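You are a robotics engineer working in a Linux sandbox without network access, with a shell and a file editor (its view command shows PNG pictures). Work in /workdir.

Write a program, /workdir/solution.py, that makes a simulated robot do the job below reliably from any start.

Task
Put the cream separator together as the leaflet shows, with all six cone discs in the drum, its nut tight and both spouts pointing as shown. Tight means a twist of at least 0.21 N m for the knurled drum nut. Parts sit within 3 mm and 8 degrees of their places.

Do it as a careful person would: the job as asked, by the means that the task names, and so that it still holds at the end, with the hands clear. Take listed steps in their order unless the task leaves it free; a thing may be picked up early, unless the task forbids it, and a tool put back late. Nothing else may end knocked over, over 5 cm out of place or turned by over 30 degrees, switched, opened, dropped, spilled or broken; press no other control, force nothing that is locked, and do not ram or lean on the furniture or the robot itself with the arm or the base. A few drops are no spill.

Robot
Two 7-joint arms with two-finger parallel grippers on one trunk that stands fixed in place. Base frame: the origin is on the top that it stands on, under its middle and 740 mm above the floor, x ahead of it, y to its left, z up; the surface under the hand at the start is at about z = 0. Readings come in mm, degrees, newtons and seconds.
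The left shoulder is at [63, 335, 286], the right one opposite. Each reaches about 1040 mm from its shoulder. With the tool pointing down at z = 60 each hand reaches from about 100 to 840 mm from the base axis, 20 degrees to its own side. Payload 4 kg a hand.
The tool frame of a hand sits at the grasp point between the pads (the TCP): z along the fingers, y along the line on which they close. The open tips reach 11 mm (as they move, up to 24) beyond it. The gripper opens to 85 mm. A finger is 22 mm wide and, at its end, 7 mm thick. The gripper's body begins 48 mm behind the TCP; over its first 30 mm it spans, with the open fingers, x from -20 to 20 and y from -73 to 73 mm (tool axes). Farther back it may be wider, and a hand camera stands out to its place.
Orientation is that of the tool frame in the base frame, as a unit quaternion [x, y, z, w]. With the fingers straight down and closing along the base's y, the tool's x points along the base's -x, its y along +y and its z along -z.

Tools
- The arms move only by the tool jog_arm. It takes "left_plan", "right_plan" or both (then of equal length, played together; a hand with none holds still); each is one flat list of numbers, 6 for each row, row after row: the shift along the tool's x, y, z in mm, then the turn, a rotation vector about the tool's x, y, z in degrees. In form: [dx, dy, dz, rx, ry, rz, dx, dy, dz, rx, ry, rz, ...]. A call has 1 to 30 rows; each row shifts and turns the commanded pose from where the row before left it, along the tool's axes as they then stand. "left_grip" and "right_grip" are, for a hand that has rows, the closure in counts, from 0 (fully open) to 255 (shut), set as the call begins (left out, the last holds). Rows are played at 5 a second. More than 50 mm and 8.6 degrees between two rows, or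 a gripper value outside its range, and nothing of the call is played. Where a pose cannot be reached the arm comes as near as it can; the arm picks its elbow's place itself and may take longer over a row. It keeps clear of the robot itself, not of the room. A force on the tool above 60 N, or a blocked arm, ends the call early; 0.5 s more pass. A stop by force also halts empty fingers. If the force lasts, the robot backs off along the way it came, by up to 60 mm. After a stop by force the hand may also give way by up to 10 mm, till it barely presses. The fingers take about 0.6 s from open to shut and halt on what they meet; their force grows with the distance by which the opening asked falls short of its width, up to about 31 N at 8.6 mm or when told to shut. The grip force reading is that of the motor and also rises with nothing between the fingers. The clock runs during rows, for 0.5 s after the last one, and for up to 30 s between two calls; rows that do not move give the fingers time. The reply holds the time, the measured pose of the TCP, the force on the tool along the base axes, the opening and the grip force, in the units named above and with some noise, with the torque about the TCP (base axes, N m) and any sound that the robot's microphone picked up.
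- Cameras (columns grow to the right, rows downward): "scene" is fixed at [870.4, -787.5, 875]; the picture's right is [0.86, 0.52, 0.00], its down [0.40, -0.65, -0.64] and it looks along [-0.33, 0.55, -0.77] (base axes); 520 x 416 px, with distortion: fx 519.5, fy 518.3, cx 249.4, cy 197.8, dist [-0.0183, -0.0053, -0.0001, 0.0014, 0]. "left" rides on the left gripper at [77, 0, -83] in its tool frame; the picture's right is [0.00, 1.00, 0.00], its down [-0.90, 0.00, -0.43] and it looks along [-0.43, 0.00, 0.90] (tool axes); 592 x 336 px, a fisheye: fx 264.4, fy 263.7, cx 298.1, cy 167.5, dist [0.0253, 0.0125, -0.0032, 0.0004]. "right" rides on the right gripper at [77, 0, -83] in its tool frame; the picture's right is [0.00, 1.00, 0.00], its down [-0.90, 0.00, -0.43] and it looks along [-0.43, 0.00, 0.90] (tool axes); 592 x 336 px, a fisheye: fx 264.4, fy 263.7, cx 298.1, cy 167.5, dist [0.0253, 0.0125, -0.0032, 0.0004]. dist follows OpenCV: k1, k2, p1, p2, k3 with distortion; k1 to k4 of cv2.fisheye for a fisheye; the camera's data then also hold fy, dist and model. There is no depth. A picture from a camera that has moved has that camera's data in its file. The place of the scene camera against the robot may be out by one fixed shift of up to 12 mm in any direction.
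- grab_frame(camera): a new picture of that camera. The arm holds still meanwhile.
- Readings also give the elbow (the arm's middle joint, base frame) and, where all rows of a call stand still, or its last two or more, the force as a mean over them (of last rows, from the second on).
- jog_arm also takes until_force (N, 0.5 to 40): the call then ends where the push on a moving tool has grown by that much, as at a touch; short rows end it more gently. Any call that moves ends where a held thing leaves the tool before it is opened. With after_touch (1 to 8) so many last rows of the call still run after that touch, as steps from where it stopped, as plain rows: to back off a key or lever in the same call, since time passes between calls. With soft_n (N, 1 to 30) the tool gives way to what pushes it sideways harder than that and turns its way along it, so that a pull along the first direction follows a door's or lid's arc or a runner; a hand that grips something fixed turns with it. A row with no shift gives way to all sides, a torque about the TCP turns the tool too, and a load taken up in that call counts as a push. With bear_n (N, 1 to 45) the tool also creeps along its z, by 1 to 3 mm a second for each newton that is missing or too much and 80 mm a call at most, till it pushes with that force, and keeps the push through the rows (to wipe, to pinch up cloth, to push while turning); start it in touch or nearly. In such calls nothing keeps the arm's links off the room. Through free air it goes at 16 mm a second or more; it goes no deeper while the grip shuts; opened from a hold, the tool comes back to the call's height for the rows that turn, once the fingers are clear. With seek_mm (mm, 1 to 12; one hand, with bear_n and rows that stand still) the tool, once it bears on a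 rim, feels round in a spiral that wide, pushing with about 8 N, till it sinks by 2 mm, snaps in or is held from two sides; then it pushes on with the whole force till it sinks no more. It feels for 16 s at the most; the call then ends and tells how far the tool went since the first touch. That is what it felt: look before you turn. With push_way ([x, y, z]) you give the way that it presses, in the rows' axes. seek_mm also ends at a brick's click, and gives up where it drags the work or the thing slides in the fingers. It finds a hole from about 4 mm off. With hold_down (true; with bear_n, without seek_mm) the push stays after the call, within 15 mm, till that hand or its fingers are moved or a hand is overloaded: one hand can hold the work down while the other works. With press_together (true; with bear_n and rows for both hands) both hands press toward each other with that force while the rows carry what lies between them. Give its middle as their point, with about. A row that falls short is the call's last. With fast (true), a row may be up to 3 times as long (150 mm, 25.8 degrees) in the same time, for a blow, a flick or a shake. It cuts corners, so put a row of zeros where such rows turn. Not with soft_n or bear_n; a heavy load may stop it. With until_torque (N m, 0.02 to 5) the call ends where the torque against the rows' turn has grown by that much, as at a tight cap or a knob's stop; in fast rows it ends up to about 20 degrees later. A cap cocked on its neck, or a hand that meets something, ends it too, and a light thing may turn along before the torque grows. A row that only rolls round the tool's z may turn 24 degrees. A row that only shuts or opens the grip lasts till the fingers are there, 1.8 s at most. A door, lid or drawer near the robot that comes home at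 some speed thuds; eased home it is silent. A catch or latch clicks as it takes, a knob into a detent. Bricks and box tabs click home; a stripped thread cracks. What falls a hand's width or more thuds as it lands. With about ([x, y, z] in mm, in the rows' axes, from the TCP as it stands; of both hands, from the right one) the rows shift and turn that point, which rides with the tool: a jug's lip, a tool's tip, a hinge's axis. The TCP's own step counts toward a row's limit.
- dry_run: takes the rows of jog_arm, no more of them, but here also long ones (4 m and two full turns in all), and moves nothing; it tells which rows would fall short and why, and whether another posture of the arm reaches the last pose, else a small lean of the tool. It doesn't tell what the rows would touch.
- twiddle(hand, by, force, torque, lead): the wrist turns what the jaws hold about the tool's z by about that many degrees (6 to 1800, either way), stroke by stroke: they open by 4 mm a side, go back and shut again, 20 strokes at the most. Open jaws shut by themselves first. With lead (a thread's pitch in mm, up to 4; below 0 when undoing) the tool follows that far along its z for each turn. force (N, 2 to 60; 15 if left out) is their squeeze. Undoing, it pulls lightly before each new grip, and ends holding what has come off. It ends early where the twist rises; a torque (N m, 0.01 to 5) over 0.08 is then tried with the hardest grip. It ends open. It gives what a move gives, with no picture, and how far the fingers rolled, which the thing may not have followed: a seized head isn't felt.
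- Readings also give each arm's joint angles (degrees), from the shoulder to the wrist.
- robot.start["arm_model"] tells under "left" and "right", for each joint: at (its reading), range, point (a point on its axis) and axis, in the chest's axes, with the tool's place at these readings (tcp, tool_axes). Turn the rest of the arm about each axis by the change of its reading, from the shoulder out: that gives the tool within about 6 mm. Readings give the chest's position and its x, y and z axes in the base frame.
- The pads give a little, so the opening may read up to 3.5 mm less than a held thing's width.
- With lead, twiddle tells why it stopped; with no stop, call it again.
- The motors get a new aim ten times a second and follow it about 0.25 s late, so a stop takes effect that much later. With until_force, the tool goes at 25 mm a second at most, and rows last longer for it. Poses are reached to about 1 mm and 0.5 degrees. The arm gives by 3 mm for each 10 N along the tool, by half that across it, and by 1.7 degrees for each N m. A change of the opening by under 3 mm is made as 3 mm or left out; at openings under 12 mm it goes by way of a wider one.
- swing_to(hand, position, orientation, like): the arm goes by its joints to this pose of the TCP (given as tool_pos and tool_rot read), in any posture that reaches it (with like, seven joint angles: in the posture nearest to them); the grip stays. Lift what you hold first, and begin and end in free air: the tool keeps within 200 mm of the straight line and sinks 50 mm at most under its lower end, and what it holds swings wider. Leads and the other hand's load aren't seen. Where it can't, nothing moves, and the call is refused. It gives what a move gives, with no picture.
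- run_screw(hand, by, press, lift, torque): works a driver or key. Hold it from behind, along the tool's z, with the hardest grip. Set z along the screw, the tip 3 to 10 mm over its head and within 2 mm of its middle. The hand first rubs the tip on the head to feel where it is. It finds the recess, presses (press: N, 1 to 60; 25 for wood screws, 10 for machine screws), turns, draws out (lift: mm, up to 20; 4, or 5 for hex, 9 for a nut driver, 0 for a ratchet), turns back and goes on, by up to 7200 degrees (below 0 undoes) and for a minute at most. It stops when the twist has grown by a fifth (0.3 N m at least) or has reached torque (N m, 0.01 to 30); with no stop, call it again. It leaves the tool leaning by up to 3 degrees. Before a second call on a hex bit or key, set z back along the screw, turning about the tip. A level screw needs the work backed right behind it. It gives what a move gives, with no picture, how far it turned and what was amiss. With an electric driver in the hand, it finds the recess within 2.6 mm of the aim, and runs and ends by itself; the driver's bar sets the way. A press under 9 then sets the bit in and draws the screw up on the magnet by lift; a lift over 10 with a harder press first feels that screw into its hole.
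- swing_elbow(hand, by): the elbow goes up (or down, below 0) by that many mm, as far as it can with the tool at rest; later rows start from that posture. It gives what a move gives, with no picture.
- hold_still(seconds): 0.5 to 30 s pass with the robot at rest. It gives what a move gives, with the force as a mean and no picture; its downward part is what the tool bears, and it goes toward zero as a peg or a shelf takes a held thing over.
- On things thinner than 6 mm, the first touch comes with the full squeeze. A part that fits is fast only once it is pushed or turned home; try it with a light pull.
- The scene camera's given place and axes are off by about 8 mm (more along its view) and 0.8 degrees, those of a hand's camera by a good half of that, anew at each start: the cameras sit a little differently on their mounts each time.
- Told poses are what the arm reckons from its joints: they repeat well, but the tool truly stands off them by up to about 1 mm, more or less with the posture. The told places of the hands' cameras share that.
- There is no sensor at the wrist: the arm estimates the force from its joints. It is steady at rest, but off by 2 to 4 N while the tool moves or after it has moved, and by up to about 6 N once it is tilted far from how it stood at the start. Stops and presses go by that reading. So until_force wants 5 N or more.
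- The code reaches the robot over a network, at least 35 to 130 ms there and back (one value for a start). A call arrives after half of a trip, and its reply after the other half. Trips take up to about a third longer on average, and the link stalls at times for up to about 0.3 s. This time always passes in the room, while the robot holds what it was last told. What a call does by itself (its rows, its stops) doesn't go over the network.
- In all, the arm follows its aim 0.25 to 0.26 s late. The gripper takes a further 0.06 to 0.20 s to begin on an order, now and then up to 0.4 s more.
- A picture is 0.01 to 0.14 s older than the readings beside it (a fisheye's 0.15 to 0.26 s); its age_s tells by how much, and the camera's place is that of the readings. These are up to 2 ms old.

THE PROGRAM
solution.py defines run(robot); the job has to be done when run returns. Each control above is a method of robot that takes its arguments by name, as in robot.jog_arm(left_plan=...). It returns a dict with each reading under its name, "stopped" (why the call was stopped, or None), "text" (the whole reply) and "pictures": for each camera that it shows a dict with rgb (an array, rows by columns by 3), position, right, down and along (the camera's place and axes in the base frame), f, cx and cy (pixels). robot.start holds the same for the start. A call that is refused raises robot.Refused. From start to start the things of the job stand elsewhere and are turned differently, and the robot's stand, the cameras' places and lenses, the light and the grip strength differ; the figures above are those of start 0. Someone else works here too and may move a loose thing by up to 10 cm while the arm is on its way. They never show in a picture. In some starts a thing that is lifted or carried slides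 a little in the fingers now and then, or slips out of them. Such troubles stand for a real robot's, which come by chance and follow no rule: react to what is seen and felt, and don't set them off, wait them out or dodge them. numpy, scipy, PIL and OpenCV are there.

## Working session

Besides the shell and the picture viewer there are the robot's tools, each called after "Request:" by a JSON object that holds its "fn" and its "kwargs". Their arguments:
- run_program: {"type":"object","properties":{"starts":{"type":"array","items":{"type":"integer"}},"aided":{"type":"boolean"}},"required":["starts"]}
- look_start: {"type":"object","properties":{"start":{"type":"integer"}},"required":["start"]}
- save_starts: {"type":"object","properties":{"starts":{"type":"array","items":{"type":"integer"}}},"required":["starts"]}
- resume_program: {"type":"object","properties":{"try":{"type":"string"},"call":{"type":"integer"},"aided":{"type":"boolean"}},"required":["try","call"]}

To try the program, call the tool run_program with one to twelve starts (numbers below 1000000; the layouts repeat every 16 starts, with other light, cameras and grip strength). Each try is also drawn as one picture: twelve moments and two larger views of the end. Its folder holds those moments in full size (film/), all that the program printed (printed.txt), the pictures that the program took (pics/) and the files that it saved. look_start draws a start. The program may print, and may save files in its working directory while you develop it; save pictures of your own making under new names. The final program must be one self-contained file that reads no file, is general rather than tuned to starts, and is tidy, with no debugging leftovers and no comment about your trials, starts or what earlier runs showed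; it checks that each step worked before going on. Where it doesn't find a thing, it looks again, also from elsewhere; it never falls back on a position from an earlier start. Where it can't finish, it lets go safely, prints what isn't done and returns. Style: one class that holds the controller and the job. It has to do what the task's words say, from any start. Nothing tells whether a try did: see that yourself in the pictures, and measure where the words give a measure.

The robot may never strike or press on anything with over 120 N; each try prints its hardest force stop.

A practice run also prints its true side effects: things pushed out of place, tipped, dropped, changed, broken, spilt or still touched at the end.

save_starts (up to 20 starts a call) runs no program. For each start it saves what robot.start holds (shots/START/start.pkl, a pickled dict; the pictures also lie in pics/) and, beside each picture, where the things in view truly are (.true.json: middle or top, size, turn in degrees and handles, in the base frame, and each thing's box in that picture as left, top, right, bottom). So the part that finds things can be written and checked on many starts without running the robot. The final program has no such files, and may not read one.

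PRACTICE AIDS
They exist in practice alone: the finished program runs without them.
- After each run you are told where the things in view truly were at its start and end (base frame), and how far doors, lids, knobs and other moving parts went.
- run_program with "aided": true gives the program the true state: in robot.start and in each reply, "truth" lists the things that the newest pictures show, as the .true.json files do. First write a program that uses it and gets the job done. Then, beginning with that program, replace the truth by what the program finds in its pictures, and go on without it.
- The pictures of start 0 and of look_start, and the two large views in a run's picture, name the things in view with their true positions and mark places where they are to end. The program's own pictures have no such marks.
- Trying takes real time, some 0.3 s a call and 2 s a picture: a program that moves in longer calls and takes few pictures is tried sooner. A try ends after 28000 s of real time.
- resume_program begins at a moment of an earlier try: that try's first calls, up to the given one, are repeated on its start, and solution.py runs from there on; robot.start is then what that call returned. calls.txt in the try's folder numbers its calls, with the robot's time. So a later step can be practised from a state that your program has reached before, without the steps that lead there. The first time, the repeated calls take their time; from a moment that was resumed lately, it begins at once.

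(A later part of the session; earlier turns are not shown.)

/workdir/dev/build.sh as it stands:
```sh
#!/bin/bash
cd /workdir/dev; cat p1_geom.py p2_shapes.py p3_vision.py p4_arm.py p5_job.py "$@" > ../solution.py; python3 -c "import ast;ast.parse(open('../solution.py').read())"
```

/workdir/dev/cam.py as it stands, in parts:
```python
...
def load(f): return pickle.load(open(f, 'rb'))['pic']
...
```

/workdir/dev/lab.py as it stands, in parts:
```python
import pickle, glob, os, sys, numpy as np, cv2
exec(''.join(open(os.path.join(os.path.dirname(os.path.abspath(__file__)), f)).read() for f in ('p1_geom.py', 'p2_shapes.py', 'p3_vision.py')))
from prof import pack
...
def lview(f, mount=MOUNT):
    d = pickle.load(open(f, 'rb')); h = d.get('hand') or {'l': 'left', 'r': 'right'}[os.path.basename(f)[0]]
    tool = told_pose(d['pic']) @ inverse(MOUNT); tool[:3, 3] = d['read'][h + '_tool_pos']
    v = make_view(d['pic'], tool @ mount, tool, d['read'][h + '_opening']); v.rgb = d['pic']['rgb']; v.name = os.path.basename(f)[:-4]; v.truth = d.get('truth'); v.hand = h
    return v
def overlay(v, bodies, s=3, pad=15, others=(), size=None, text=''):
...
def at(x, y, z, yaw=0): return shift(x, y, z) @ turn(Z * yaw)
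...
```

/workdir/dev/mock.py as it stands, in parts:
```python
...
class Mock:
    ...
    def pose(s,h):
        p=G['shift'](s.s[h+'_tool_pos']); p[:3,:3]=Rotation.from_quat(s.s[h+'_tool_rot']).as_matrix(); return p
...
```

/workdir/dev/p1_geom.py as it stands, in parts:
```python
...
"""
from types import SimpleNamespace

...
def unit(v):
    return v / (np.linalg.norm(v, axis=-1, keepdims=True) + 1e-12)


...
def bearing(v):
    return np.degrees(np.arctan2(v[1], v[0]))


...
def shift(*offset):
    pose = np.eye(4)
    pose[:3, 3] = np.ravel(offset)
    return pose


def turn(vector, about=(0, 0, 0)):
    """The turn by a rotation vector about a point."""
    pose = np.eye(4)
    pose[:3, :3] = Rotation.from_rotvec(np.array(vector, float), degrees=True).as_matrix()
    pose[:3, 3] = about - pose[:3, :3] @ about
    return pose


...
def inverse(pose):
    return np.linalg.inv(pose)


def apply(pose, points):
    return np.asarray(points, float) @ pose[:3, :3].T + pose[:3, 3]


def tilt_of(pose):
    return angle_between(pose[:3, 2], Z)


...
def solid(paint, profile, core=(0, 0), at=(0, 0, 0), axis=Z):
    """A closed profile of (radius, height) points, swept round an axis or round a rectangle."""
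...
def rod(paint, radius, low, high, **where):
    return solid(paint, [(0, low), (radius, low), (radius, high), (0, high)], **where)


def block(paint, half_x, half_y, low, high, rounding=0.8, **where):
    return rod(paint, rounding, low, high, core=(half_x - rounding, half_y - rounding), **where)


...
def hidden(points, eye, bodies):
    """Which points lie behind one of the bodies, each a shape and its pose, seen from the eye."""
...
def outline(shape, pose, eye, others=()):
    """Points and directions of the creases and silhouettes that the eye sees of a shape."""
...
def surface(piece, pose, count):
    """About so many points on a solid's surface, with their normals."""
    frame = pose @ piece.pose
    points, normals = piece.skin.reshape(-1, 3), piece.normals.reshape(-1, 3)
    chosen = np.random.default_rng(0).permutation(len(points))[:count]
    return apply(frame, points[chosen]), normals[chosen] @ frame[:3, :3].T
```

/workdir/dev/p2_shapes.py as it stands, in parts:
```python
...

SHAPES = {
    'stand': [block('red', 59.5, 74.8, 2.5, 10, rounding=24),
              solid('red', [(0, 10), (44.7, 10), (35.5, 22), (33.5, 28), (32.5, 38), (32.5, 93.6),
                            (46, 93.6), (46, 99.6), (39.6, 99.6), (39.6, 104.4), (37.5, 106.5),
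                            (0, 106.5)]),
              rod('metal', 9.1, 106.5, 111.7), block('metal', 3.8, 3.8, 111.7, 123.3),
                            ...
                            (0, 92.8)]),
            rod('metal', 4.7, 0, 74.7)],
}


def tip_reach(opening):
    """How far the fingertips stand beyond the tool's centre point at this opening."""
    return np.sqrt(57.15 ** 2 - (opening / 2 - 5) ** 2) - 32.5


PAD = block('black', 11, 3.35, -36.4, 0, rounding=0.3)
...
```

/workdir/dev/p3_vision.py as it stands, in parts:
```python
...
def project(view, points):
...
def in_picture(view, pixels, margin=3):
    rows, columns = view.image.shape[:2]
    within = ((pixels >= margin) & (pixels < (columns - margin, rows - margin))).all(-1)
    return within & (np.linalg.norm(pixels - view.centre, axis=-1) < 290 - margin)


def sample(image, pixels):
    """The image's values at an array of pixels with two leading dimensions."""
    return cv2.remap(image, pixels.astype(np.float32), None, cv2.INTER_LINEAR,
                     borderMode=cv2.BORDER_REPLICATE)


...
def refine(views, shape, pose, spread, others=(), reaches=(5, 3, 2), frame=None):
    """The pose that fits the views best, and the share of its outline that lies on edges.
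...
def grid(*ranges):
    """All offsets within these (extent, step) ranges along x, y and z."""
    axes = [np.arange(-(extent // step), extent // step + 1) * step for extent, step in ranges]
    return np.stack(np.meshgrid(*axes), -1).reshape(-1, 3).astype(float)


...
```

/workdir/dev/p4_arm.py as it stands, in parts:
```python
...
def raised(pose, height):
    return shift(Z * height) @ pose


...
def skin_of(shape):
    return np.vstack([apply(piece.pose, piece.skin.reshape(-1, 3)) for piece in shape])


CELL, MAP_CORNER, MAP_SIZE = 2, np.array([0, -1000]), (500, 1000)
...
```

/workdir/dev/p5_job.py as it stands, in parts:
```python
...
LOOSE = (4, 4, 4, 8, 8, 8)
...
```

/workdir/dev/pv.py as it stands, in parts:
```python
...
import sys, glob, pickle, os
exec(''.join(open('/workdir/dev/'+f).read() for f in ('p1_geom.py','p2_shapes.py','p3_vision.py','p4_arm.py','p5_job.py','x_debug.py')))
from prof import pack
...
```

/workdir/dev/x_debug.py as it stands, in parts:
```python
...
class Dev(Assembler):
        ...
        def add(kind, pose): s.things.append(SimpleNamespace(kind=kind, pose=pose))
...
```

View /workdir/v/a.png

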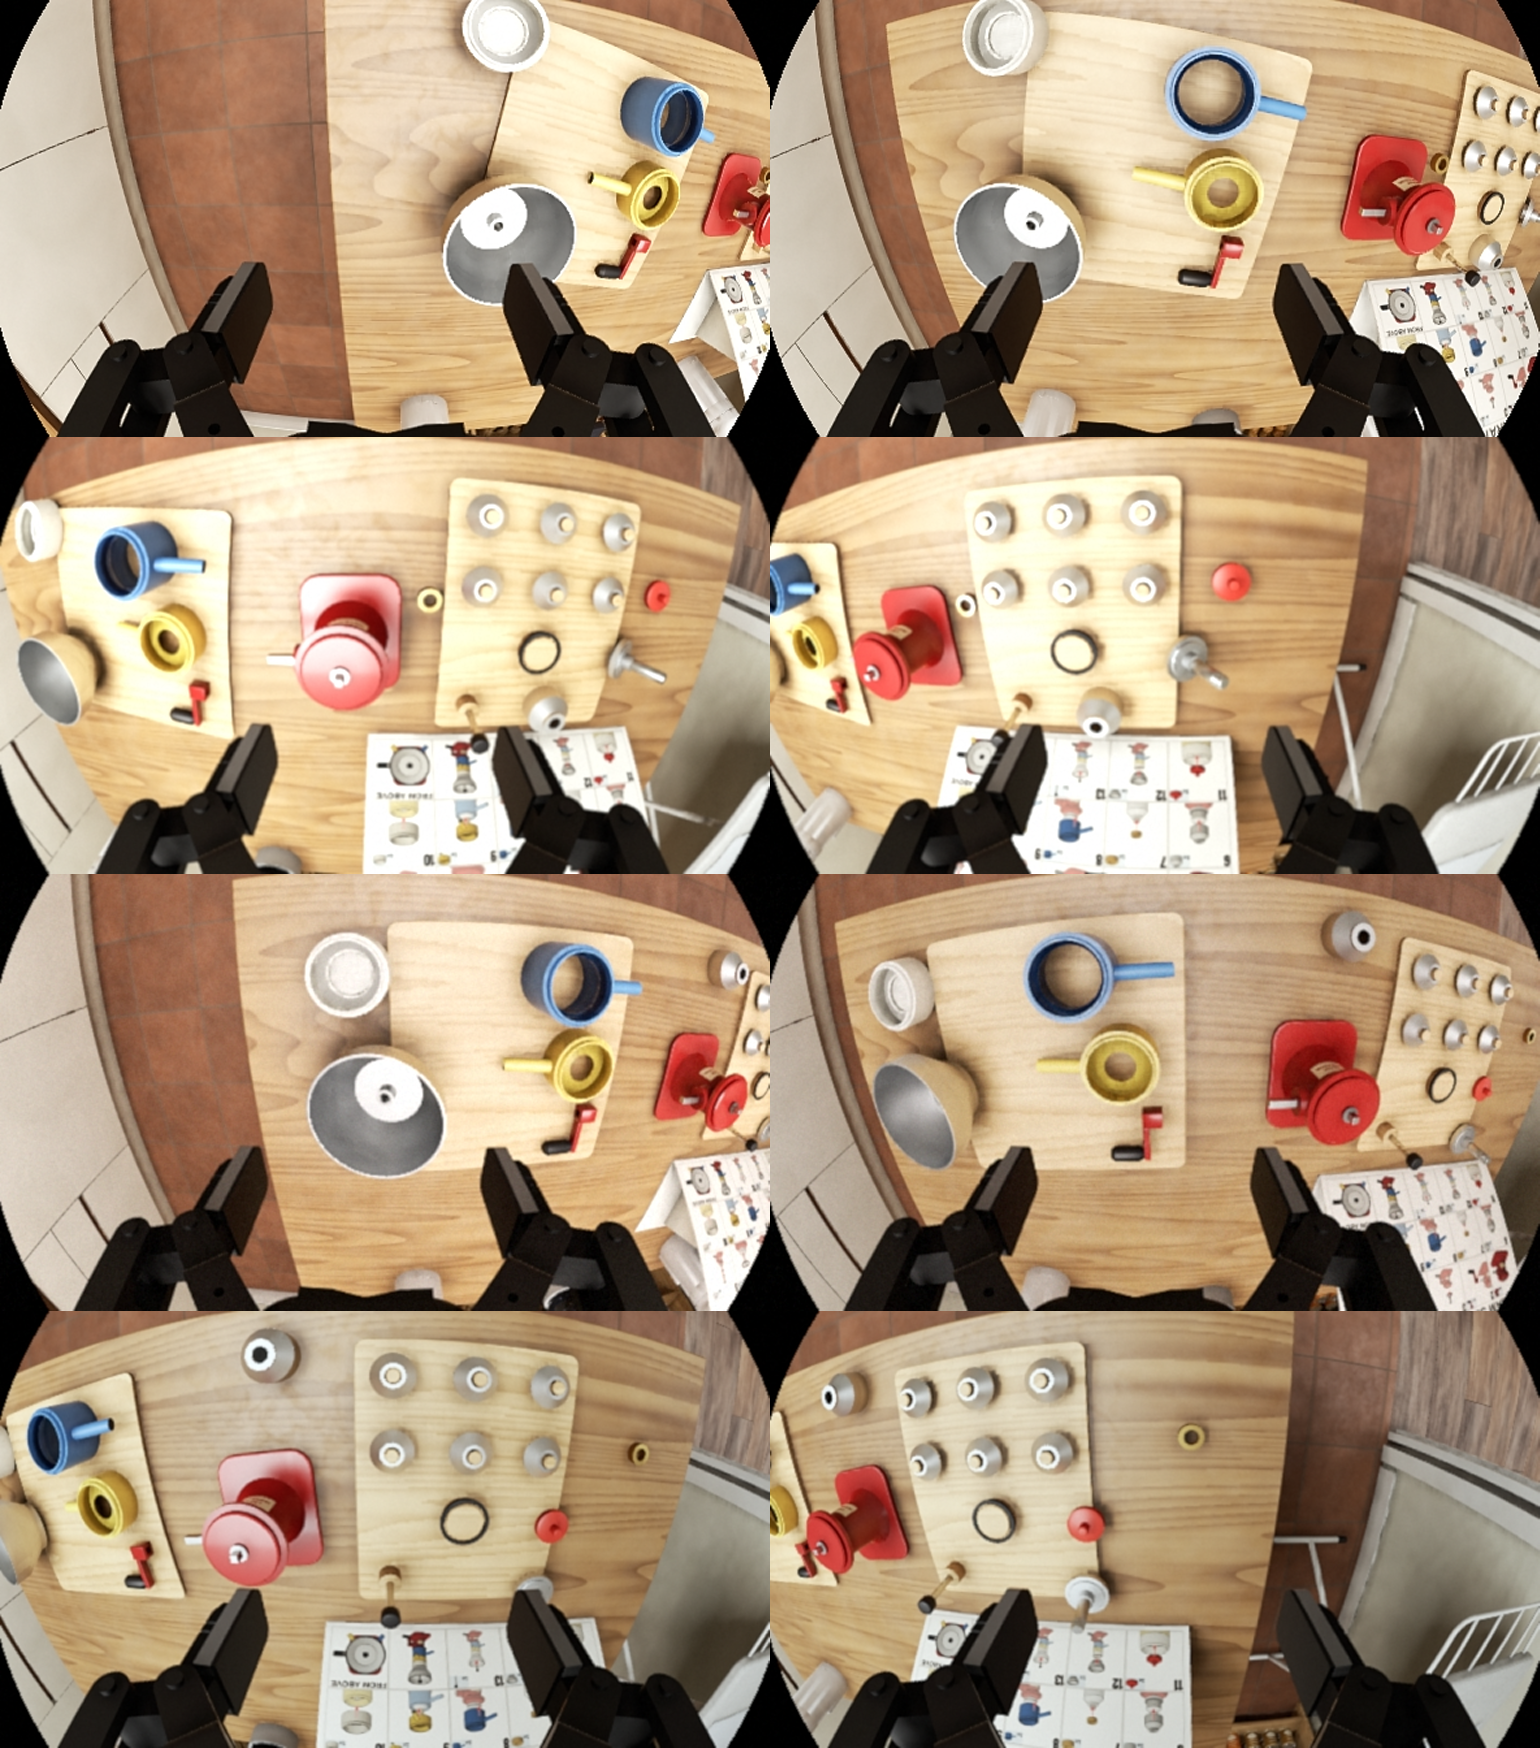

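```bash
cd /workdir/dev; cat > sv.py <<'EOF'
from lab import *
np.set_printoptions(suppress=True,linewidth=200,precision=2)
M=pickle.load(open('/workdir/dev/mounts.pkl','rb'))
STARTS=[0,1,2,3,4,5,6,7,9,11,12,13,15]
def dir_of(s): return [d for d,h in M if d.rstrip('/').endswith(f'start{s}')][0]
def overs(s,cal=False):
    d=dir_of(s); return [lview(f,M[d,h][int(cal)]) for h in 'lr' for f in sorted(glob.glob(d+h+'_over*.pkl'))]
def truths(vs):
    T={}
    for v in vs:
        for t in v.truth: T[t['name'],tuple(np.round(np.array(t['centre'][:2])/8))]=t
    return list(T.values())
EOF
cat > t5.py <<'EOF'
from sv import *
res={}
for s in STARTS:
    vs=overs(s); T=truths(vs)
    print(s,[(t['name'],t['tilt'],t['centre']) for t in T if 0<t['tilt']<80])
    for v in vs:
        L=np.log(v.image+8); F=np.dstack([L[...,0]-L[...,1],L[...,2]-L[...,1],L.mean(2)])
        g=grid((170,10),(200,10),(0,1))+(560,v.pose[1,3]*0.8,0); w=np.median(sample(F,project(v,g)[None])[0],0)
        res.setdefault('WOOD',[]).append(w)
        for t in T:
            k={'separator stand':'stand'}.get(t['name'],t['name'])
            if t['tilt']>2 or k not in SHAPES or abs(t['centre'][1]-v.pose[1,3])>220: continue
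            off,yaw={'stand':((-11,0,0),0),'skim milk spout':((13.5,19,0),230),'cream spout':((-13.5,19,0),310)}.get(k,((0,0,0),0))
            c=np.array(t['centre'],float)+apply(turn(Z*t['yaw']),off); p=at(c[0],c[1],t['foot_top_z'][0],t['yaw']+yaw)
            for pc in SHAPES[k][:2]:
                P,N=surface(pc,p,400); ok=~hidden(P,v.pose[:3,3],[(SHAPES[k],p),*v.hand_bodies])&(((v.pose[:3,3]-P)*N).sum(1)>0)&(N[:,2]>.3)
                px=project(v,P[ok]); px=px[in_picture(v,px)]
                if len(px)>5: res.setdefault(k,[]).append(np.median(sample(F,px[None])[0],0)-w)
for k,a in res.items(): print(k,len(a),*np.percentile(a,[2,50,98],axis=0).T)
EOF
python3 t5.py
```

```text
0 [('drum bottom', 4, [411.0, -549.0, 42.0]), ('milk tank', 12, [460.0, 302.0, 51.0])]
1 [('milk tank', 12, [367.0, 368.0, 50.0])]
2 [('drum bottom', 31, [496.0, -570.0, 44.0]), ('float chamber', 8, [700.0, 283.0, 27.0])]
3 [('float chamber', 9, [606.0, 360.0, 27.0])]
4 []
5 [('float chamber', 7, [632.0, 433.0, 26.0]), ('milk tank', 12, [491.0, 398.0, 51.0])]
6 [('float chamber', 8, [647.0, 316.0, 27.0])]
7 [('float chamber', 8, [654.0, 438.0, 27.0])]
9 [('float chamber', 8, [707.0, 335.0, 27.0]), ('milk tank', 9, [560.0, 333.0, 49.0])]
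11 [('milk tank', 8, [509.0, 418.0, 48.0])]
12 [('float chamber', 9, [680.0, 492.0, 28.0])]
13 [('milk tank', 9, [383.0, 280.0, 49.0])]
15 [('milk tank', 8, [487.0, 412.0, 48.0])]
WOOD 52 [0.05 0.11 0.18] [-0.22 -0.18 -0.13] [5.12 5.26 5.42]
skim milk spout 34 [-0.42 -0.3  -0.17] [0.26 0.31 0.41] [-0.19 -0.03  0.1 ]
cream spout 36 [-0.11 -0.02  0.05] [-0.54 -0.3  -0.09] [-0.24  0.    0.22]
float chamber 9 [-0.11 -0.09 -0.07] [0.12 0.14 0.17] [0.14 0.21 0.26]
sealing ring 25 [-0.03  0.    0.04] [-0.09  0.    0.05] [-0.9  -0.54  0.04]
cone disc 128 [-0.07 -0.03  0.  ] [-0.02  0.05  0.11] [-0.17 -0.05  0.13]
float 15 [0.53 0.69 0.93] [-0.06 -0.01  0.06] [-0.61 -0.38 -0.2 ]
stand 36 [0.12 0.31 1.12] [0.07 0.14 0.18] [-0.74 -0.16  0.03]
drum hood 17 [-0.07 -0.04 -0.01] [0.04 0.1  0.12] [-0.19 -0.09  0.01]
drum bottom 15 [-0.17 -0.09 -0.  ] [0.06 0.14 0.21] [-0.83  0.1   0.38]
milk tank 20 [-0.13 -0.09 -0.05] [0.13 0.15 0.2 ] [-0.41  0.1   0.24]
```

```bash
cd /workdir/dev; python3 - <<'EOF'
import pickle,glob
seen=set()
for f in sorted(glob.glob('../runs/032_start4/p0*.pkl')):
    for t in pickle.load(open(f,'rb'))['truth']:
        if t['name'] not in seen: seen.add(t['name']); print(t)
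EOF
```

```text
{'name': 'separator stand', 'centre': [520.0, -75.0, 62.0], 'size': [142.0, 150.0, 124.0], 'yaw': 90.0, 'tilt': 0, 'foot_top_z': [0.0, 124.0]}
{'name': 'crank', 'centre': [520.0, -2.0, 47.0], 'size': [69.0, 22.0, 76.0], 'yaw': 90.0, 'tilt': 2, 'foot_top_z': [8.0, 87.0]}
{'name': 'drum bottom', 'centre': [520.0, -86.0, 154.0], 'size': [58.0, 58.0, 83.0], 'yaw': 81.0, 'tilt': 0, 'foot_top_z': [112.0, 195.0]}
{'name': 'sealing ring', 'centre': [520.0, -86.0, 130.0], 'size': [58.0, 58.0, 4.0], 'yaw': 104.0, 'tilt': 0, 'foot_top_z': [128.0, 132.0]}
{'name': 'drum hood', 'centre': [520.0, -86.0, 156.0], 'size': [58.0, 58.0, 49.0], 'yaw': 57.0, 'tilt': 0, 'foot_top_z': [131.0, 181.0]}
{'name': 'skim milk spout', 'centre': [632.0, 171.0, 44.0], 'size': [114.0, 125.0, 68.0], 'yaw': 38.0, 'tilt': 0, 'foot_top_z': [10.0, 78.0]}
{'name': 'cream spout', 'centre': [527.0, 180.0, 31.0], 'size': [114.0, 125.0, 42.0], 'yaw': 138.0, 'tilt': 0, 'foot_top_z': [10.0, 52.0]}
{'name': 'float chamber', 'centre': [653.0, 369.0, 31.0], 'size': [87.0, 87.0, 42.0], 'yaw': -144.0, 'tilt': 0, 'foot_top_z': [10.0, 52.0]}
{'name': 'float', 'centre': [410.0, -288.0, 24.0], 'size': [44.0, 44.0, 28.0], 'yaw': 84.0, 'tilt': 0, 'foot_top_z': [10.0, 38.0]}
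{'name': 'milk tank', 'centre': [446.0, 314.0, 53.0], 'size': [148.0, 144.0, 85.0], 'yaw': 88.0, 'tilt': 0, 'foot_top_z': [10.0, 95.0]}
{'name': 'tap rod', 'centre': [435.0, -237.0, 57.0], 'size': [22.0, 22.0, 93.0], 'yaw': 90.0, 'tilt': 0, 'foot_top_z': [10.0, 103.0]}
{'name': 'knurled drum nut', 'centre': [520.0, -86.0, 187.0], 'size': [28.0, 27.0, 12.0], 'yaw': 83.0, 'tilt': 0, 'foot_top_z': [181.0, 193.0]}
{'name': 'left separator board', 'centre': [555.0, -321.0, 22.0], 'size': [250.0, 320.0, 44.0], 'yaw': 90.0, 'tilt': 0, 'foot_top_z': [0.0, 44.0]}
{'name': 'right separator board', 'centre': [527.0, 237.0, 5.0], 'size': [310.0, 330.0, 10.0], 'yaw': 88.0, 'tilt': 0, 'foot_top_z': [0.0, 10.0]}
{'name': 'separator leaflet', 'centre': [248.0, -360.0, 133.0], 'size': [420.0, 193.0, 265.0], 'yaw': 87.0, 'tilt': 0, 'foot_top_z': [0.0, 265.0]}
```

```bash
cd /workdir/dev
python3 - <<'EOF'
s=open('p2_shapes.py').read()
s=s.replace("""            rod('metal', 4.7, 0, 74.7)],
}
""","""            rod('metal', 4.7, 0, 74.7)],
    'rack': [block('wood', 160, 125, 0, 10, rounding=12), rod('wood', 26.2, 10, 22, at=PLINTH),
             rod('wood', 14.2, 10, 32, at=HOLDER),
             *(solid('wood', [(0, 10), (14, 10), (14, 21), (7.5, 21), (7.5, 44), (0, 44)], at=peg)
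               for peg in PEGS)],
    'tray': [block('wood', 165, 155, 0, 10, rounding=12)],
    'leaflet': [block('white', 160, 210, -1, 0, at=(-93, 0, 131), axis=(131, 0, 93))],
}
""")
s=s.replace("""SHAPES = {""","""PLINTH, HOLDER = (-40, 0, 0), (-120, 85, 0)
PEGS = [(x, y, 0) for x in (120, 40) for y in (-85, 0, 85)]
SHAPES = {""")
open('p2_shapes.py','w').write(s)
EOF
cat > t6.py <<'EOF'
from sv import *
vs=overs(4,True)
ims=[]
B=[(SHAPES['rack'],at(555.5,-321,0,0)),(SHAPES['tray'],at(527,237,0,-2)),(SHAPES['leaflet'],at(344,-365,0,-3))]
for v in vs[1:3]+[vs[3]]:
    ims.append(overlay(v,B,s=2.4,pad=600))
cv2.imwrite('/workdir/v/a.png',np.vstack(ims[1:])[...,::-1])
EOF
python3 t6.py
```

```text
(no output)
```

View /workdir/v/a.png

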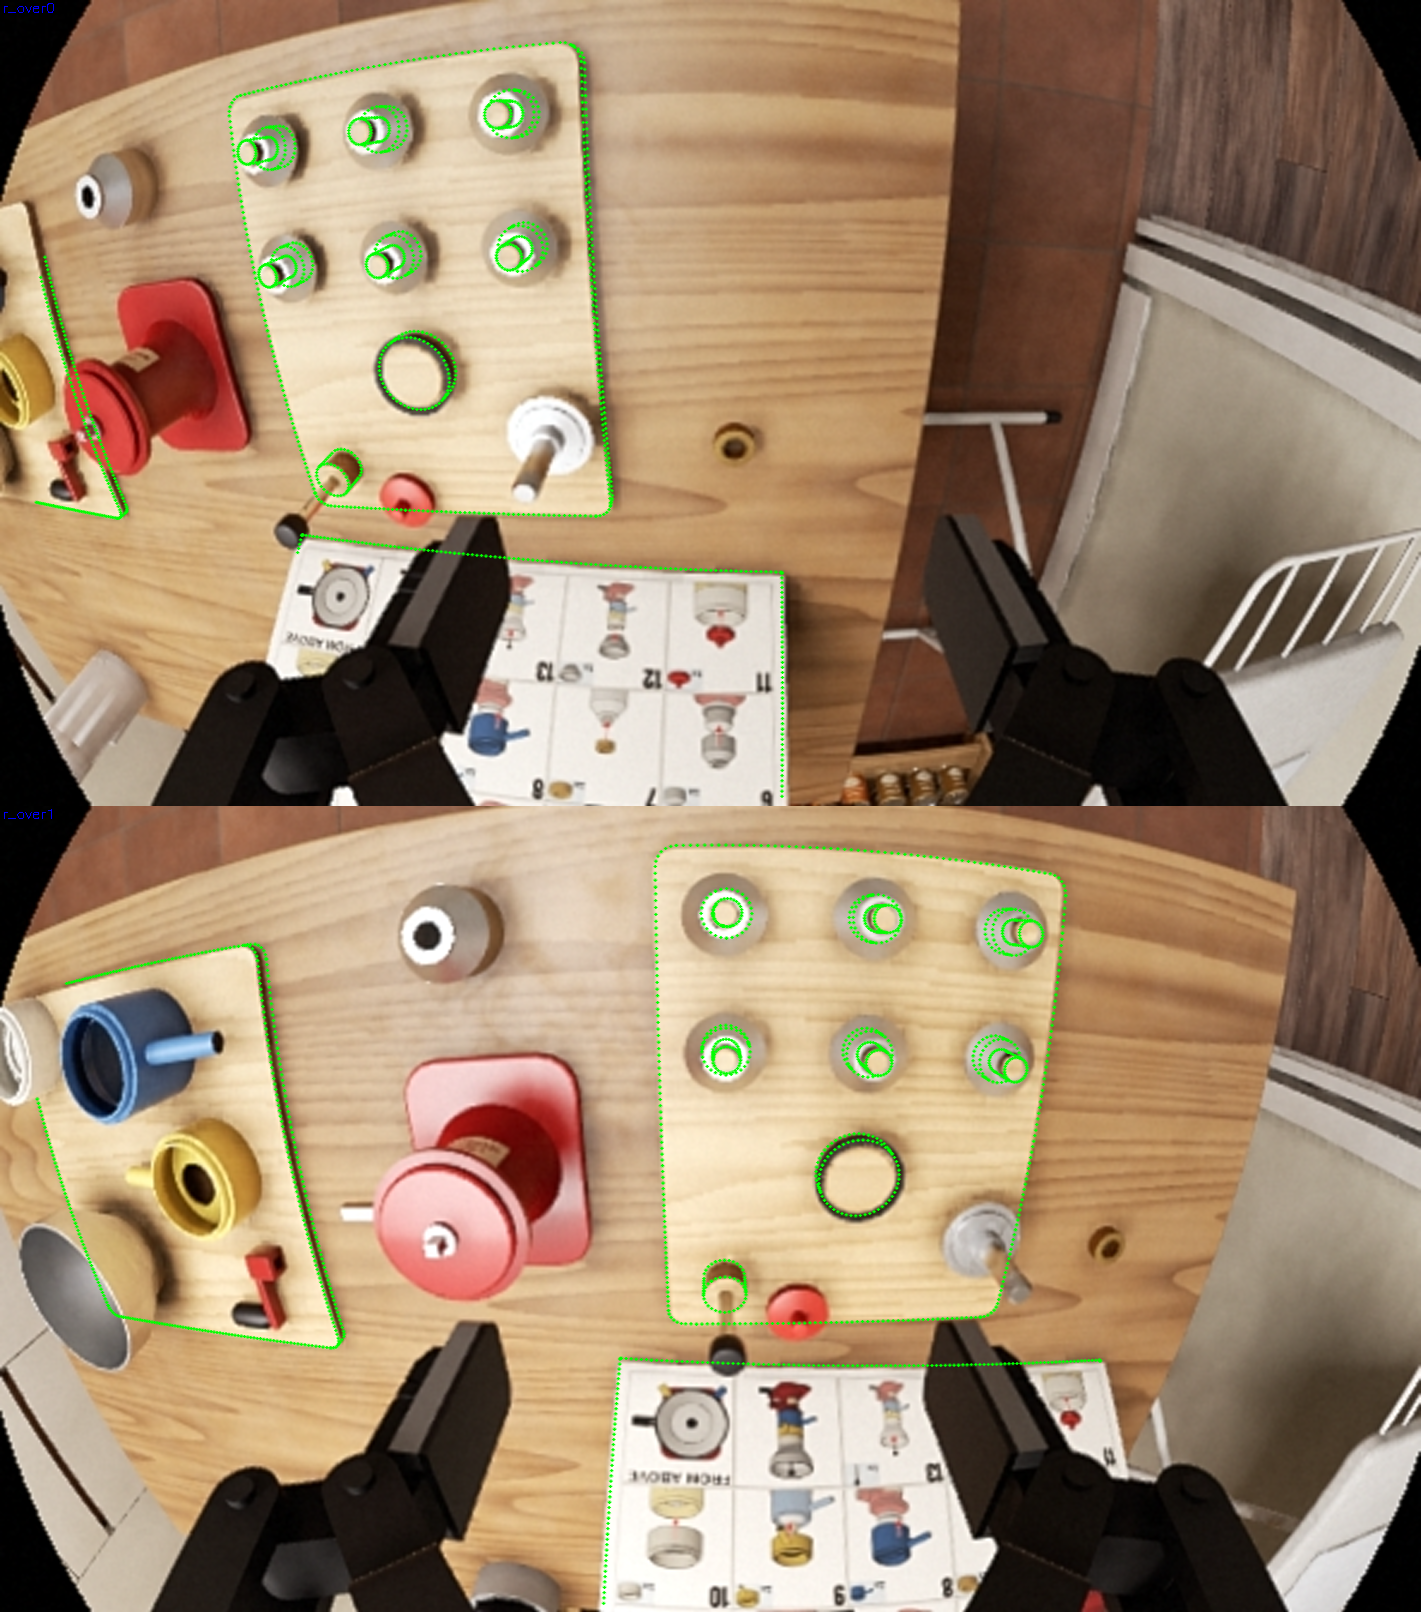

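```bash
cd /workdir/dev; cat > p3b_search.py <<'EOF'

# ---------------------------------------------------------------------------------- searching

TABLE = np.array([[250, -740], [800, 640]])
DIRECTIONS = 8
PAINTS = ('red', 'blue', 'yellow', 'black', 'white')


def tones(image):
    """Redness, blueness and brightness on a scale that the exposure only shifts."""
    red, green, blue = np.moveaxis(np.log(image + 8), -1, 0)
    return np.stack([red - green, blue - green, (red + green + blue) / 3], -1)


def paint_shares(view, colours):
    """How much these colours look like each of the paints, against the wood round them."""
    red, blue, bright = np.moveaxis(tones(colours) - view.wood, -1, 0)
    shares = [np.minimum(red - 0.08, blue + red + 0.05 - 0.15) / 0.15,
              np.minimum(blue - 0.15, -red - 0.1) / 0.1,
              np.minimum((-blue - 0.08) / 0.15, (0.15 - red) / 0.1),
              np.minimum((-bright - 0.45) / 0.4, (0.4 - np.abs(red)) / 0.2),
              np.minimum(blue - 0.04, 0.02 - red) / 0.07 * (bright > -0.1) * (red > -0.2)]
    return np.clip(shares, 0, 1)


def hand_mask(view):
    """Which pixels show the room rather than the camera's own hand."""
    mask = np.ones(view.image.shape[:2], np.uint8)
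    for shape, pose in view.hand_bodies:
        pixels = project(view, apply(pose, skin_of(shape))).astype(np.int32)
        cv2.fillConvexPoly(mask, cv2.convexHull(pixels), 0)
    return cv2.erode(mask, np.ones((15, 15), np.uint8))


def layers_of(views, area):
    """A function that gives, for a height, maps of the edges and paints that would lie there."""
    xs, ys = (np.arange(low, high, CELL) for low, high in area.T)
    masks = [hand_mask(view) for view in views]
    angles = np.arange(DIRECTIONS)[:, None, None] * np.float32(2 * np.pi / DIRECTIONS)

    @functools.cache
    def layer(height):
        total = np.zeros((DIRECTIONS + len(PAINTS), len(xs), len(ys)), np.float32)
        weights = np.full(total.shape[1:], 0.01, np.float32)
        for view, mask in zip(views, masks):
            near = slice(*np.searchsorted(ys, view.pose[1, 3] + np.array([-330, 330])))
            if near.stop - near.start < 3:
                continue
            points = np.stack(np.meshgrid(xs, ys[near], [height], indexing='ij'), -1)[:, :, 0]
            pixels = project(view, points)
            weight = unit(view.pose[:3, 3] - points)[..., 2] ** 4
            weight *= in_picture(view, pixels) * sample(mask, pixels)
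            plan = sample(view.image, pixels)
            gx, gy = (cv2.Sobel(plan, -1, 1 - k, k, scale=1 / 8) for k in (1, 0))
            xx, yy, xy = ((a * b).sum(2) for a, b in ((gy, gy), (gx, gx), (gx, gy)))
            across = np.sqrt(np.abs((xx + yy) / 2 + (xx - yy) / 2 * np.cos(angles) + xy * np.sin(angles)))
            excess = np.maximum(across - np.roll(across, DIRECTIONS // 2, axis=0), 0) ** 2
            edges = [e - cv2.blur(e, (11, 11)) for e in excess / (excess + 8 ** 2)]
            total[:, :, near] += weight * np.concatenate([edges, paint_shares(view, plan)])
            weights[:, near] += weight
        return (total / weights * 100).astype(np.int8)

    return layer


def template(shape, pose):
    """What is seen of a shape from above: points on its edges and paints, and their maps."""
    eye = apply(pose, shape[0].middle) + 3000 * Z
    points, directions = outline(shape, pose, eye)
    maps = np.round((np.arctan2(directions[:, 1], directions[:, 0]) / np.pi + 0.5) * DIRECTIONS)
    return points, maps.astype(int) % DIRECTIONS
EOF
cat > t7.py <<'EOF'
from sv import *
import functools,time
exec(open('p4_arm.py').read()); exec(open('p3b_search.py').read())
ims=[]
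for s in (2,5):
  vs=overs(s,True)
  for v in vs:
    g=grid((170,10),(200,10),(0,1))+(560,v.pose[1,3]*0.8,0); v.wood=np.median(tones(sample(v.image,project(v,g)[None])[0]),0)
  L=layers_of(vs,TABLE); t=time.time(); a=L(25); print(time.time()-t)
  f=lambda c:np.clip(c.astype(int)*2.5,0,255).astype(np.uint8)
  ims.append(np.hstack([np.dstack([f(a[0]),f(a[2]),f(a[4])]),np.dstack([f(np.maximum(a[8],a[10])),f(np.maximum(a[10],a[12])),f(np.maximum(a[9],a[11]))])]))
cv2.imwrite('/workdir/v/a.png',np.vstack(ims)[...,::-1])
EOF
python3 t7.py; python3 -c "import numpy,sys;print(numpy.__version__,sys.version)"
```

```text
0.20199942588806152
0.14711880683898926
2.3.5 3.13.15 (main, Aug  5 2026, 12:25:43) [GCC 15.3.0]
```

View /workdir/v/a.png

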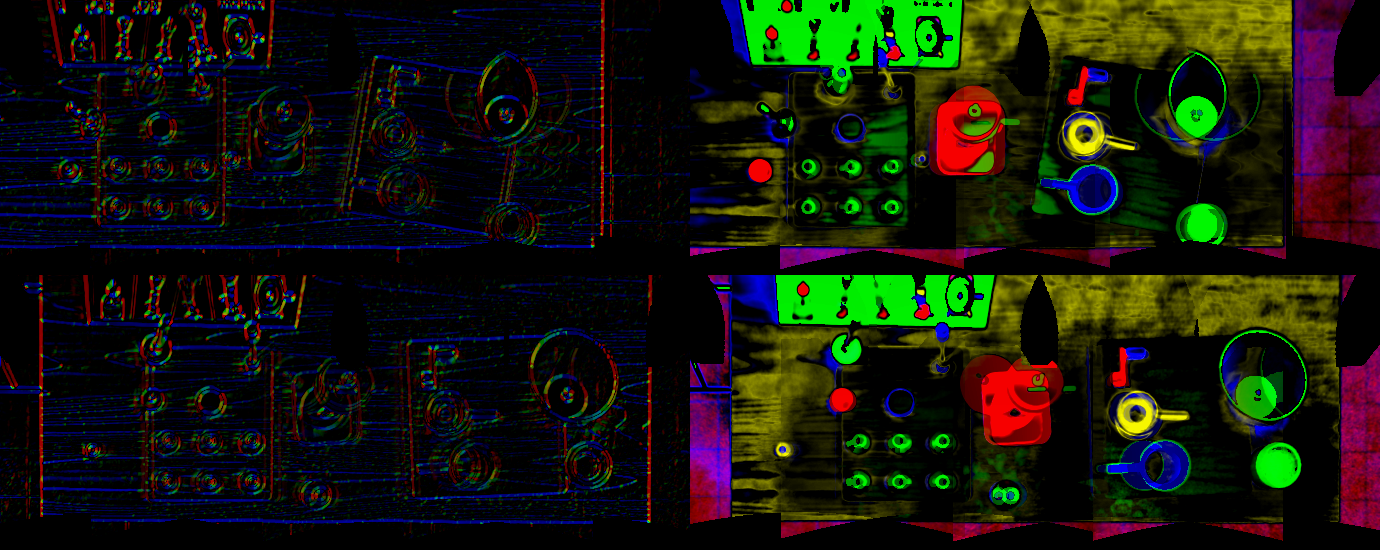

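```bash
cd /workdir/dev; python3 - <<'EOF'
s=open('p3b_search.py').read()
s=s[:s.index('def template(')]+'''def painted(shape, pose, eye, others=()):
    """Points on a shape's coloured faces that the eye sees, and the numbers of their paints."""
    points, paints = [np.zeros((0, 3))], []
    for piece in shape:
        if piece.paint in PAINTS:
            spots, normals = surface(piece, pose, 150)
            spots = spots[(unit(eye - spots) * normals).sum(1) > 0.3]
            points.append(spots[~hidden(spots, eye, [(shape, pose), *others])][:25])
            paints += [PAINTS.index(piece.paint)] * len(points[-1])
    return np.vstack(points), np.array(paints, int)


def candidates(layer, area, shape, attitudes, count, taken=()):
    """The likeliest poses of a shape in the area, away from the places that are taken.

    Each attitude is a pose at the origin and the yaws by which it is tried.
    """
    size = layer(0).shape[1:]
    best, which, poses = np.full(size, -1, np.float32), np.zeros(size, int), []
    for rest, yaws in attitudes:
        eye = apply(rest, shape[0].middle) + 3000 * Z
        edges, directions = (a[::len(a) // 110 + 1] for a in outline(shape, rest, eye))
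        spots, paints = painted(shape, rest, eye)
        for yaw in yaws:
            normals = np.round((bearing(directions.T) + yaw + 90) / 180 * DIRECTIONS).astype(int)
            score = np.zeros(size, np.float32)
            for points, maps, weight in ((edges, normals % DIRECTIONS, 1), (spots, paints + DIRECTIONS, 0.3)):
                total = np.zeros(size, np.int16)
                cells = np.round(apply(turn(Z * yaw), points) / (CELL, CELL, 5)).astype(int)
                for (i, j, level), k in zip(cells, maps):
                    if abs(i) < size[0] and abs(j) < size[1]:
                        total[max(-i, 0):size[0] - max(i, 0), max(-j, 0):size[1] - max(j, 0)] += layer(
                            5 * level)[k, max(i, 0):size[0] - max(-i, 0), max(j, 0):size[1] - max(-j, 0)]
                score += total * np.float32(weight / max(len(points), 1))
            which[score > best] = len(poses)
            best = np.maximum(best, score)
            poses.append(turn(Z * yaw) @ rest)
    found = []

    def blank(place, radius):
        cv2.circle(best, tuple(int(c) for c in (place[:2] - area[0])[::-1] / CELL), int(radius / CELL), -1, -1)

    for place, radius in taken:
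        blank(place, radius)
    for _ in range(count):
        cell = np.unravel_index(best.argmax(), size)
        found.append((best[cell], shift(*(area[0] + np.multiply(cell, CELL)), 0) @ poses[which[cell]]))
        blank(found[-1][1][:3, 3], 9)
    return found


def paint_match(views, shape, pose, others=()):
    """The share of a shape's coloured faces that show their paint in the views."""
    shares = []
    for view in views:
        points, paints = painted(shape, pose, view.pose[:3, 3], [*others, *view.hand_bodies])
        pixels = project(view, points)
        seen = in_picture(view, pixels)
        if seen.any():
            colours = sample(view.image, pixels[None, seen])[0]
            shares += list(paint_shares(view, colours)[paints[seen], np.arange(seen.sum())])
    return np.mean(shares) if shares else 0.0


def resting(shape, attitude, floor):
    return raised(attitude, floor - apply(attitude, skin_of(shape))[:, 2].min())
'''
open('p3b_search.py','w').write(s)
s=open('p1_geom.py').read()
s=s.replace("from types import","import functools\nfrom types import")
open('p1_geom.py','w').write(s)
s=open('lab.py').read()
s=s.replace("'p3_vision.py')","'p3_vision.py', 'p3b_search.py', 'p4_arm.py')")
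open('lab.py','w').write(s)
EOF
sed -i 's/p3_vision.py p4_arm/p3_vision.py p3b_search.py p4_arm/' build.sh; sed -i "s/'p3_vision.py','p4_arm.py'/'p3_vision.py','p3b_search.py','p4_arm.py'/" pv.py
cat > t8.py <<'EOF'
from sv import *
import time
def moved_piece(piece, pose): return SimpleNamespace(**{**vars(piece), 'pose': pose @ piece.pose, 'middle': apply(pose, piece.middle)})
def merged(bodies): return [moved_piece(p,w) for sh,w in bodies for p in sh]
SHAPES['full rack']=merged([(SHAPES['rack'],np.eye(4)),(SHAPES['sealing ring'],shift(PLINTH)@shift(0,0,22)),(SHAPES['tap'],shift(HOLDER)@shift(0,0,10)),*((SHAPES['cone disc'],shift(p)@shift(0,0,21)) for p in PEGS)])
FLAT = (4, 4, 0.3, 0.03, 0.03, 5); LOOSE = (4, 4, 4, 8, 8, 8)
ALL=range(0,360,10)
def atts(k):
    sh=SHAPES[k]; I=np.eye(4)
    if k=='stand': return [(I,ALL)]
    if k in('full rack','tray','leaflet'): return [(I,np.arange(-15,15.1,1.5))]
    if k=='crank': return [(shift(0,0,f+10.5)@turn(X*90),ALL) for f in (0,10)]
    if 'spout' in k: return [(shift(0,0,f),ALL) for f in (0,10)]
    tilts={'drum bottom':(10,20,31),'drum hood':(11,17),'drum nut':(22,32),'float':(16,25),'float chamber':(9,),'milk tank':(8,12)}[k]
    return [(shift(0,0,f),[0]) for f in (0,10)]+[(resting(sh,turn(Y*t),0),range(0,360,90)) for t in tilts]
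for s in map(int,sys.argv[1:]):
    vs=overs(s,True); T=truths(vs)
    for v in vs:
        g=grid((170,10),(200,10),(0,1))+(560,v.pose[1,3]*0.8,0); v.wood=np.median(tones(sample(v.image,project(v,g)[None])[0]),0)
    L=layers_of(vs,TABLE); B=[]; taken=[]; print('START',s); t00=time.time()
    for k in ('stand','full rack','tray','leaflet','skim milk spout','cream spout','milk tank','float chamber','crank','float','drum hood','drum bottom','drum nut'):
        t0=time.time(); sh=SHAPES[k]; C=candidates(L,TABLE,sh,atts(k),3,taken); t1=time.time(); R=[]
        for sc,p in C:
            near=sorted(vs,key=lambda v:abs(v.pose[1,3]-p[1,3]))[:2]; oth=[b for b in B if np.linalg.norm(b[1][:2,3]-p[:2,3])<220]
            flat=tilt_of(p)<1 or k=='crank'
            q,e=refine(near,sh,p,FLAT if flat else LOOSE,oth,(3,2)); R.append((e+0.3*paint_match(near,sh,q,oth),e,sc,q))
        j=int(np.argmax([r[0] for r in R])); q=R[j][3]
        nm={'stand':'separator stand','full rack':'sealing ring'}.get(k,k); t=[t for t in T if t['name']==nm]
        P=apply(q,skin_of(sh)) if k!='full rack' else apply(q,[PLINTH])
        loc=apply(inverse(q),P); c=apply(q,(loc.min(0)+loc.max(0))/2)
        err=f"err {(c-t[0]['centre'])[:2].round(0)} tilt {t[0]['tilt']}" if t else ''
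        print(f' {k:16}',j,' '.join(f'{r[2]:.0f}/{r[0]:.2f}({np.linalg.norm(r[3][:2,3]-q[:2,3]):.0f})' for r in R),'|',q[:3,3].round(0),f'{tilt_of(q):.0f} {bearing(q[:3,0]):.0f}',err,f'{t1-t0:.1f} {time.time()-t1:.1f}')
        B.append((sh,q))
        if k=='full rack': taken+=[(apply(q,p),25) for p in (PLINTH,HOLDER,*PEGS)]
        elif k not in('tray','leaflet'): taken.append((q[:3,3],{'stand':65,'milk tank':60,'crank':20,'float':25}.get(k,35)))
    print(time.time()-t00)
    ims=[overlay(v,B,s=1.3,pad=600) for v in vs]; cv2.imwrite(f'/workdir/v/s{s}.png',np.vstack([np.hstack(ims[1::-1]),np.hstack(ims[:1:-1])])[...,::-1])
EOF
python3 t8.py 2 5
```

```text
START 2
 stand            0 27/0.66(0) 26/0.46(9) 26/0.39(9) | [ 519. -186.    0.] 0 106 err [-4. -0.] tilt 0 2.1 0.1
 full rack        0 24/0.79(0) 17/0.22(14) 17/0.24(12) | [ 544. -420.   -0.] 0 -0 err [-1.  0.] tilt 0 1.1 0.8
 tray             1 13/0.09(81) 12/0.13(0) 11/0.10(11) | [ 415. -411.    0.] 0 2  0.1 0.2
 leaflet          2 17/0.49(25) 17/0.24(176) 16/0.55(0) | [ 296. -407.    0.] 0 -0  3.5 0.1
 skim milk spout  0 30/0.80(0) 27/0.56(6) 26/0.43(14) | [633.  71.  10.] 0 -100 err [-4. -5.] tilt 0 0.9 0.1
 cream spout      0 28/0.71(0) 22/0.28(55) 22/0.40(11) | [523.  50.  10.] 0 82 err [-2.  6.] tilt 0 0.5 0.1
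 milk tank        0 15/0.69(0) 10/0.10(783) 10/0.10(636) | [482. 271.  10.] 0 0 err [-1.  0.] tilt 0 0.1 0.1
 float chamber    0 36/0.41(0) 35/0.28(58) 35/0.26(83) | [ 299. -516.    6.] 6 180 err [-403. -798.] tilt 8 0.0 0.2
 crank            2 26/0.34(50) 25/0.37(24) 25/0.47(0) | [ 550. -246.   21.] 90 -179 err [ 102. -267.] tilt 90 0.4 0.1
 float            1 43/0.42(13) 41/0.73(0) 39/0.45(410) | [ 585. -604.    2.] 13 -0 err [-0.  1.] tilt 0 0.1 0.1
 drum hood        2 18/0.14(211) 16/0.08(278) 15/0.20(0) | [ 263. -538.    6.] 22 -0 err [-150.  -90.] tilt 0 0.1 0.1
 drum bottom      2 16/0.04(197) 16/0.05(104) 16/0.05(0) | [494. 461.   3.] 4 -90 err [   1. 1030.] tilt 31 0.1 0.1
 drum nut         2 26/0.13(40) 22/0.13(55) 22/0.16(0) | [ 327. -358.   -0.] 0 -0  0.1 0.1
11.069288730621338
START 5
 stand            0 30/0.86(0) 29/0.67(0) 29/0.38(11) | [509. -90.   0.] 0 94 err [-1.  0.] tilt 0 1.9 0.1
 full rack        0 27/0.87(0) 22/0.52(3) 21/0.28(13) | [ 543. -320.   -1.] 0 -0 err [-2. -0.] tilt 0 1.0 0.6
 tray             2 7/0.06(86) 7/0.06(44) 7/0.15(0) | [ 435. -286.    0.] 0 -2  0.1 0.1
 leaflet          1 16/0.12(283) 15/0.21(0) 15/0.09(325) | [699. -29.  -0.] 0 -7  3.1 0.1
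 skim milk spout  1 30/0.65(4) 28/0.65(0) 28/0.61(4) | [635. 197.  10.] 0 -80 err [ 2. -6.] tilt 0 0.7 0.1
 cream spout      0 27/0.77(0) 24/0.56(4) 23/0.30(43) | [531. 153.  10.] 0 90 err [-2.  7.] tilt 0 0.4 0.1
 milk tank        1 11/0.07(42) 11/0.08(0) 10/0.05(26) | [695. 149.   9.] 10 -180 err [ 197. -251.] tilt 12 0.1 0.1
 float chamber    1 36/0.23(747) 34/0.72(0) 34/0.27(818) | [632. 433.   3.] 8 180 err [-2.  2.] tilt 7 0.1 0.1
 crank            2 26/0.43(275) 25/0.32(255) 25/0.67(0) | [451. 105.  11.] 90 -178 err [-8.  1.] tilt 90 0.5 0.1
 float            1 42/0.71(3) 38/0.82(0) 37/0.80(2) | [ 495. -436.   11.] 6 0 err [-2.  0.] tilt 0 0.1 0.1
 drum hood        2 18/0.05(1233) 17/0.10(37) 17/0.11(0) | [564. 564.   8.] 15 -90 err [-128.  666.] tilt 0 0.1 0.0
 drum bottom      1 19/0.05(89) 19/0.10(0) 19/0.06(22) | [ 581. -663.    4.] 18 90 err [ 180. -221.] tilt 0 0.1 0.1
 drum nut         2 23/0.06(1234) 21/0.03(1236) 20/0.10(0) | [493. 567.   4.] 24 -90  0.0 0.0
9.71503758430481
```

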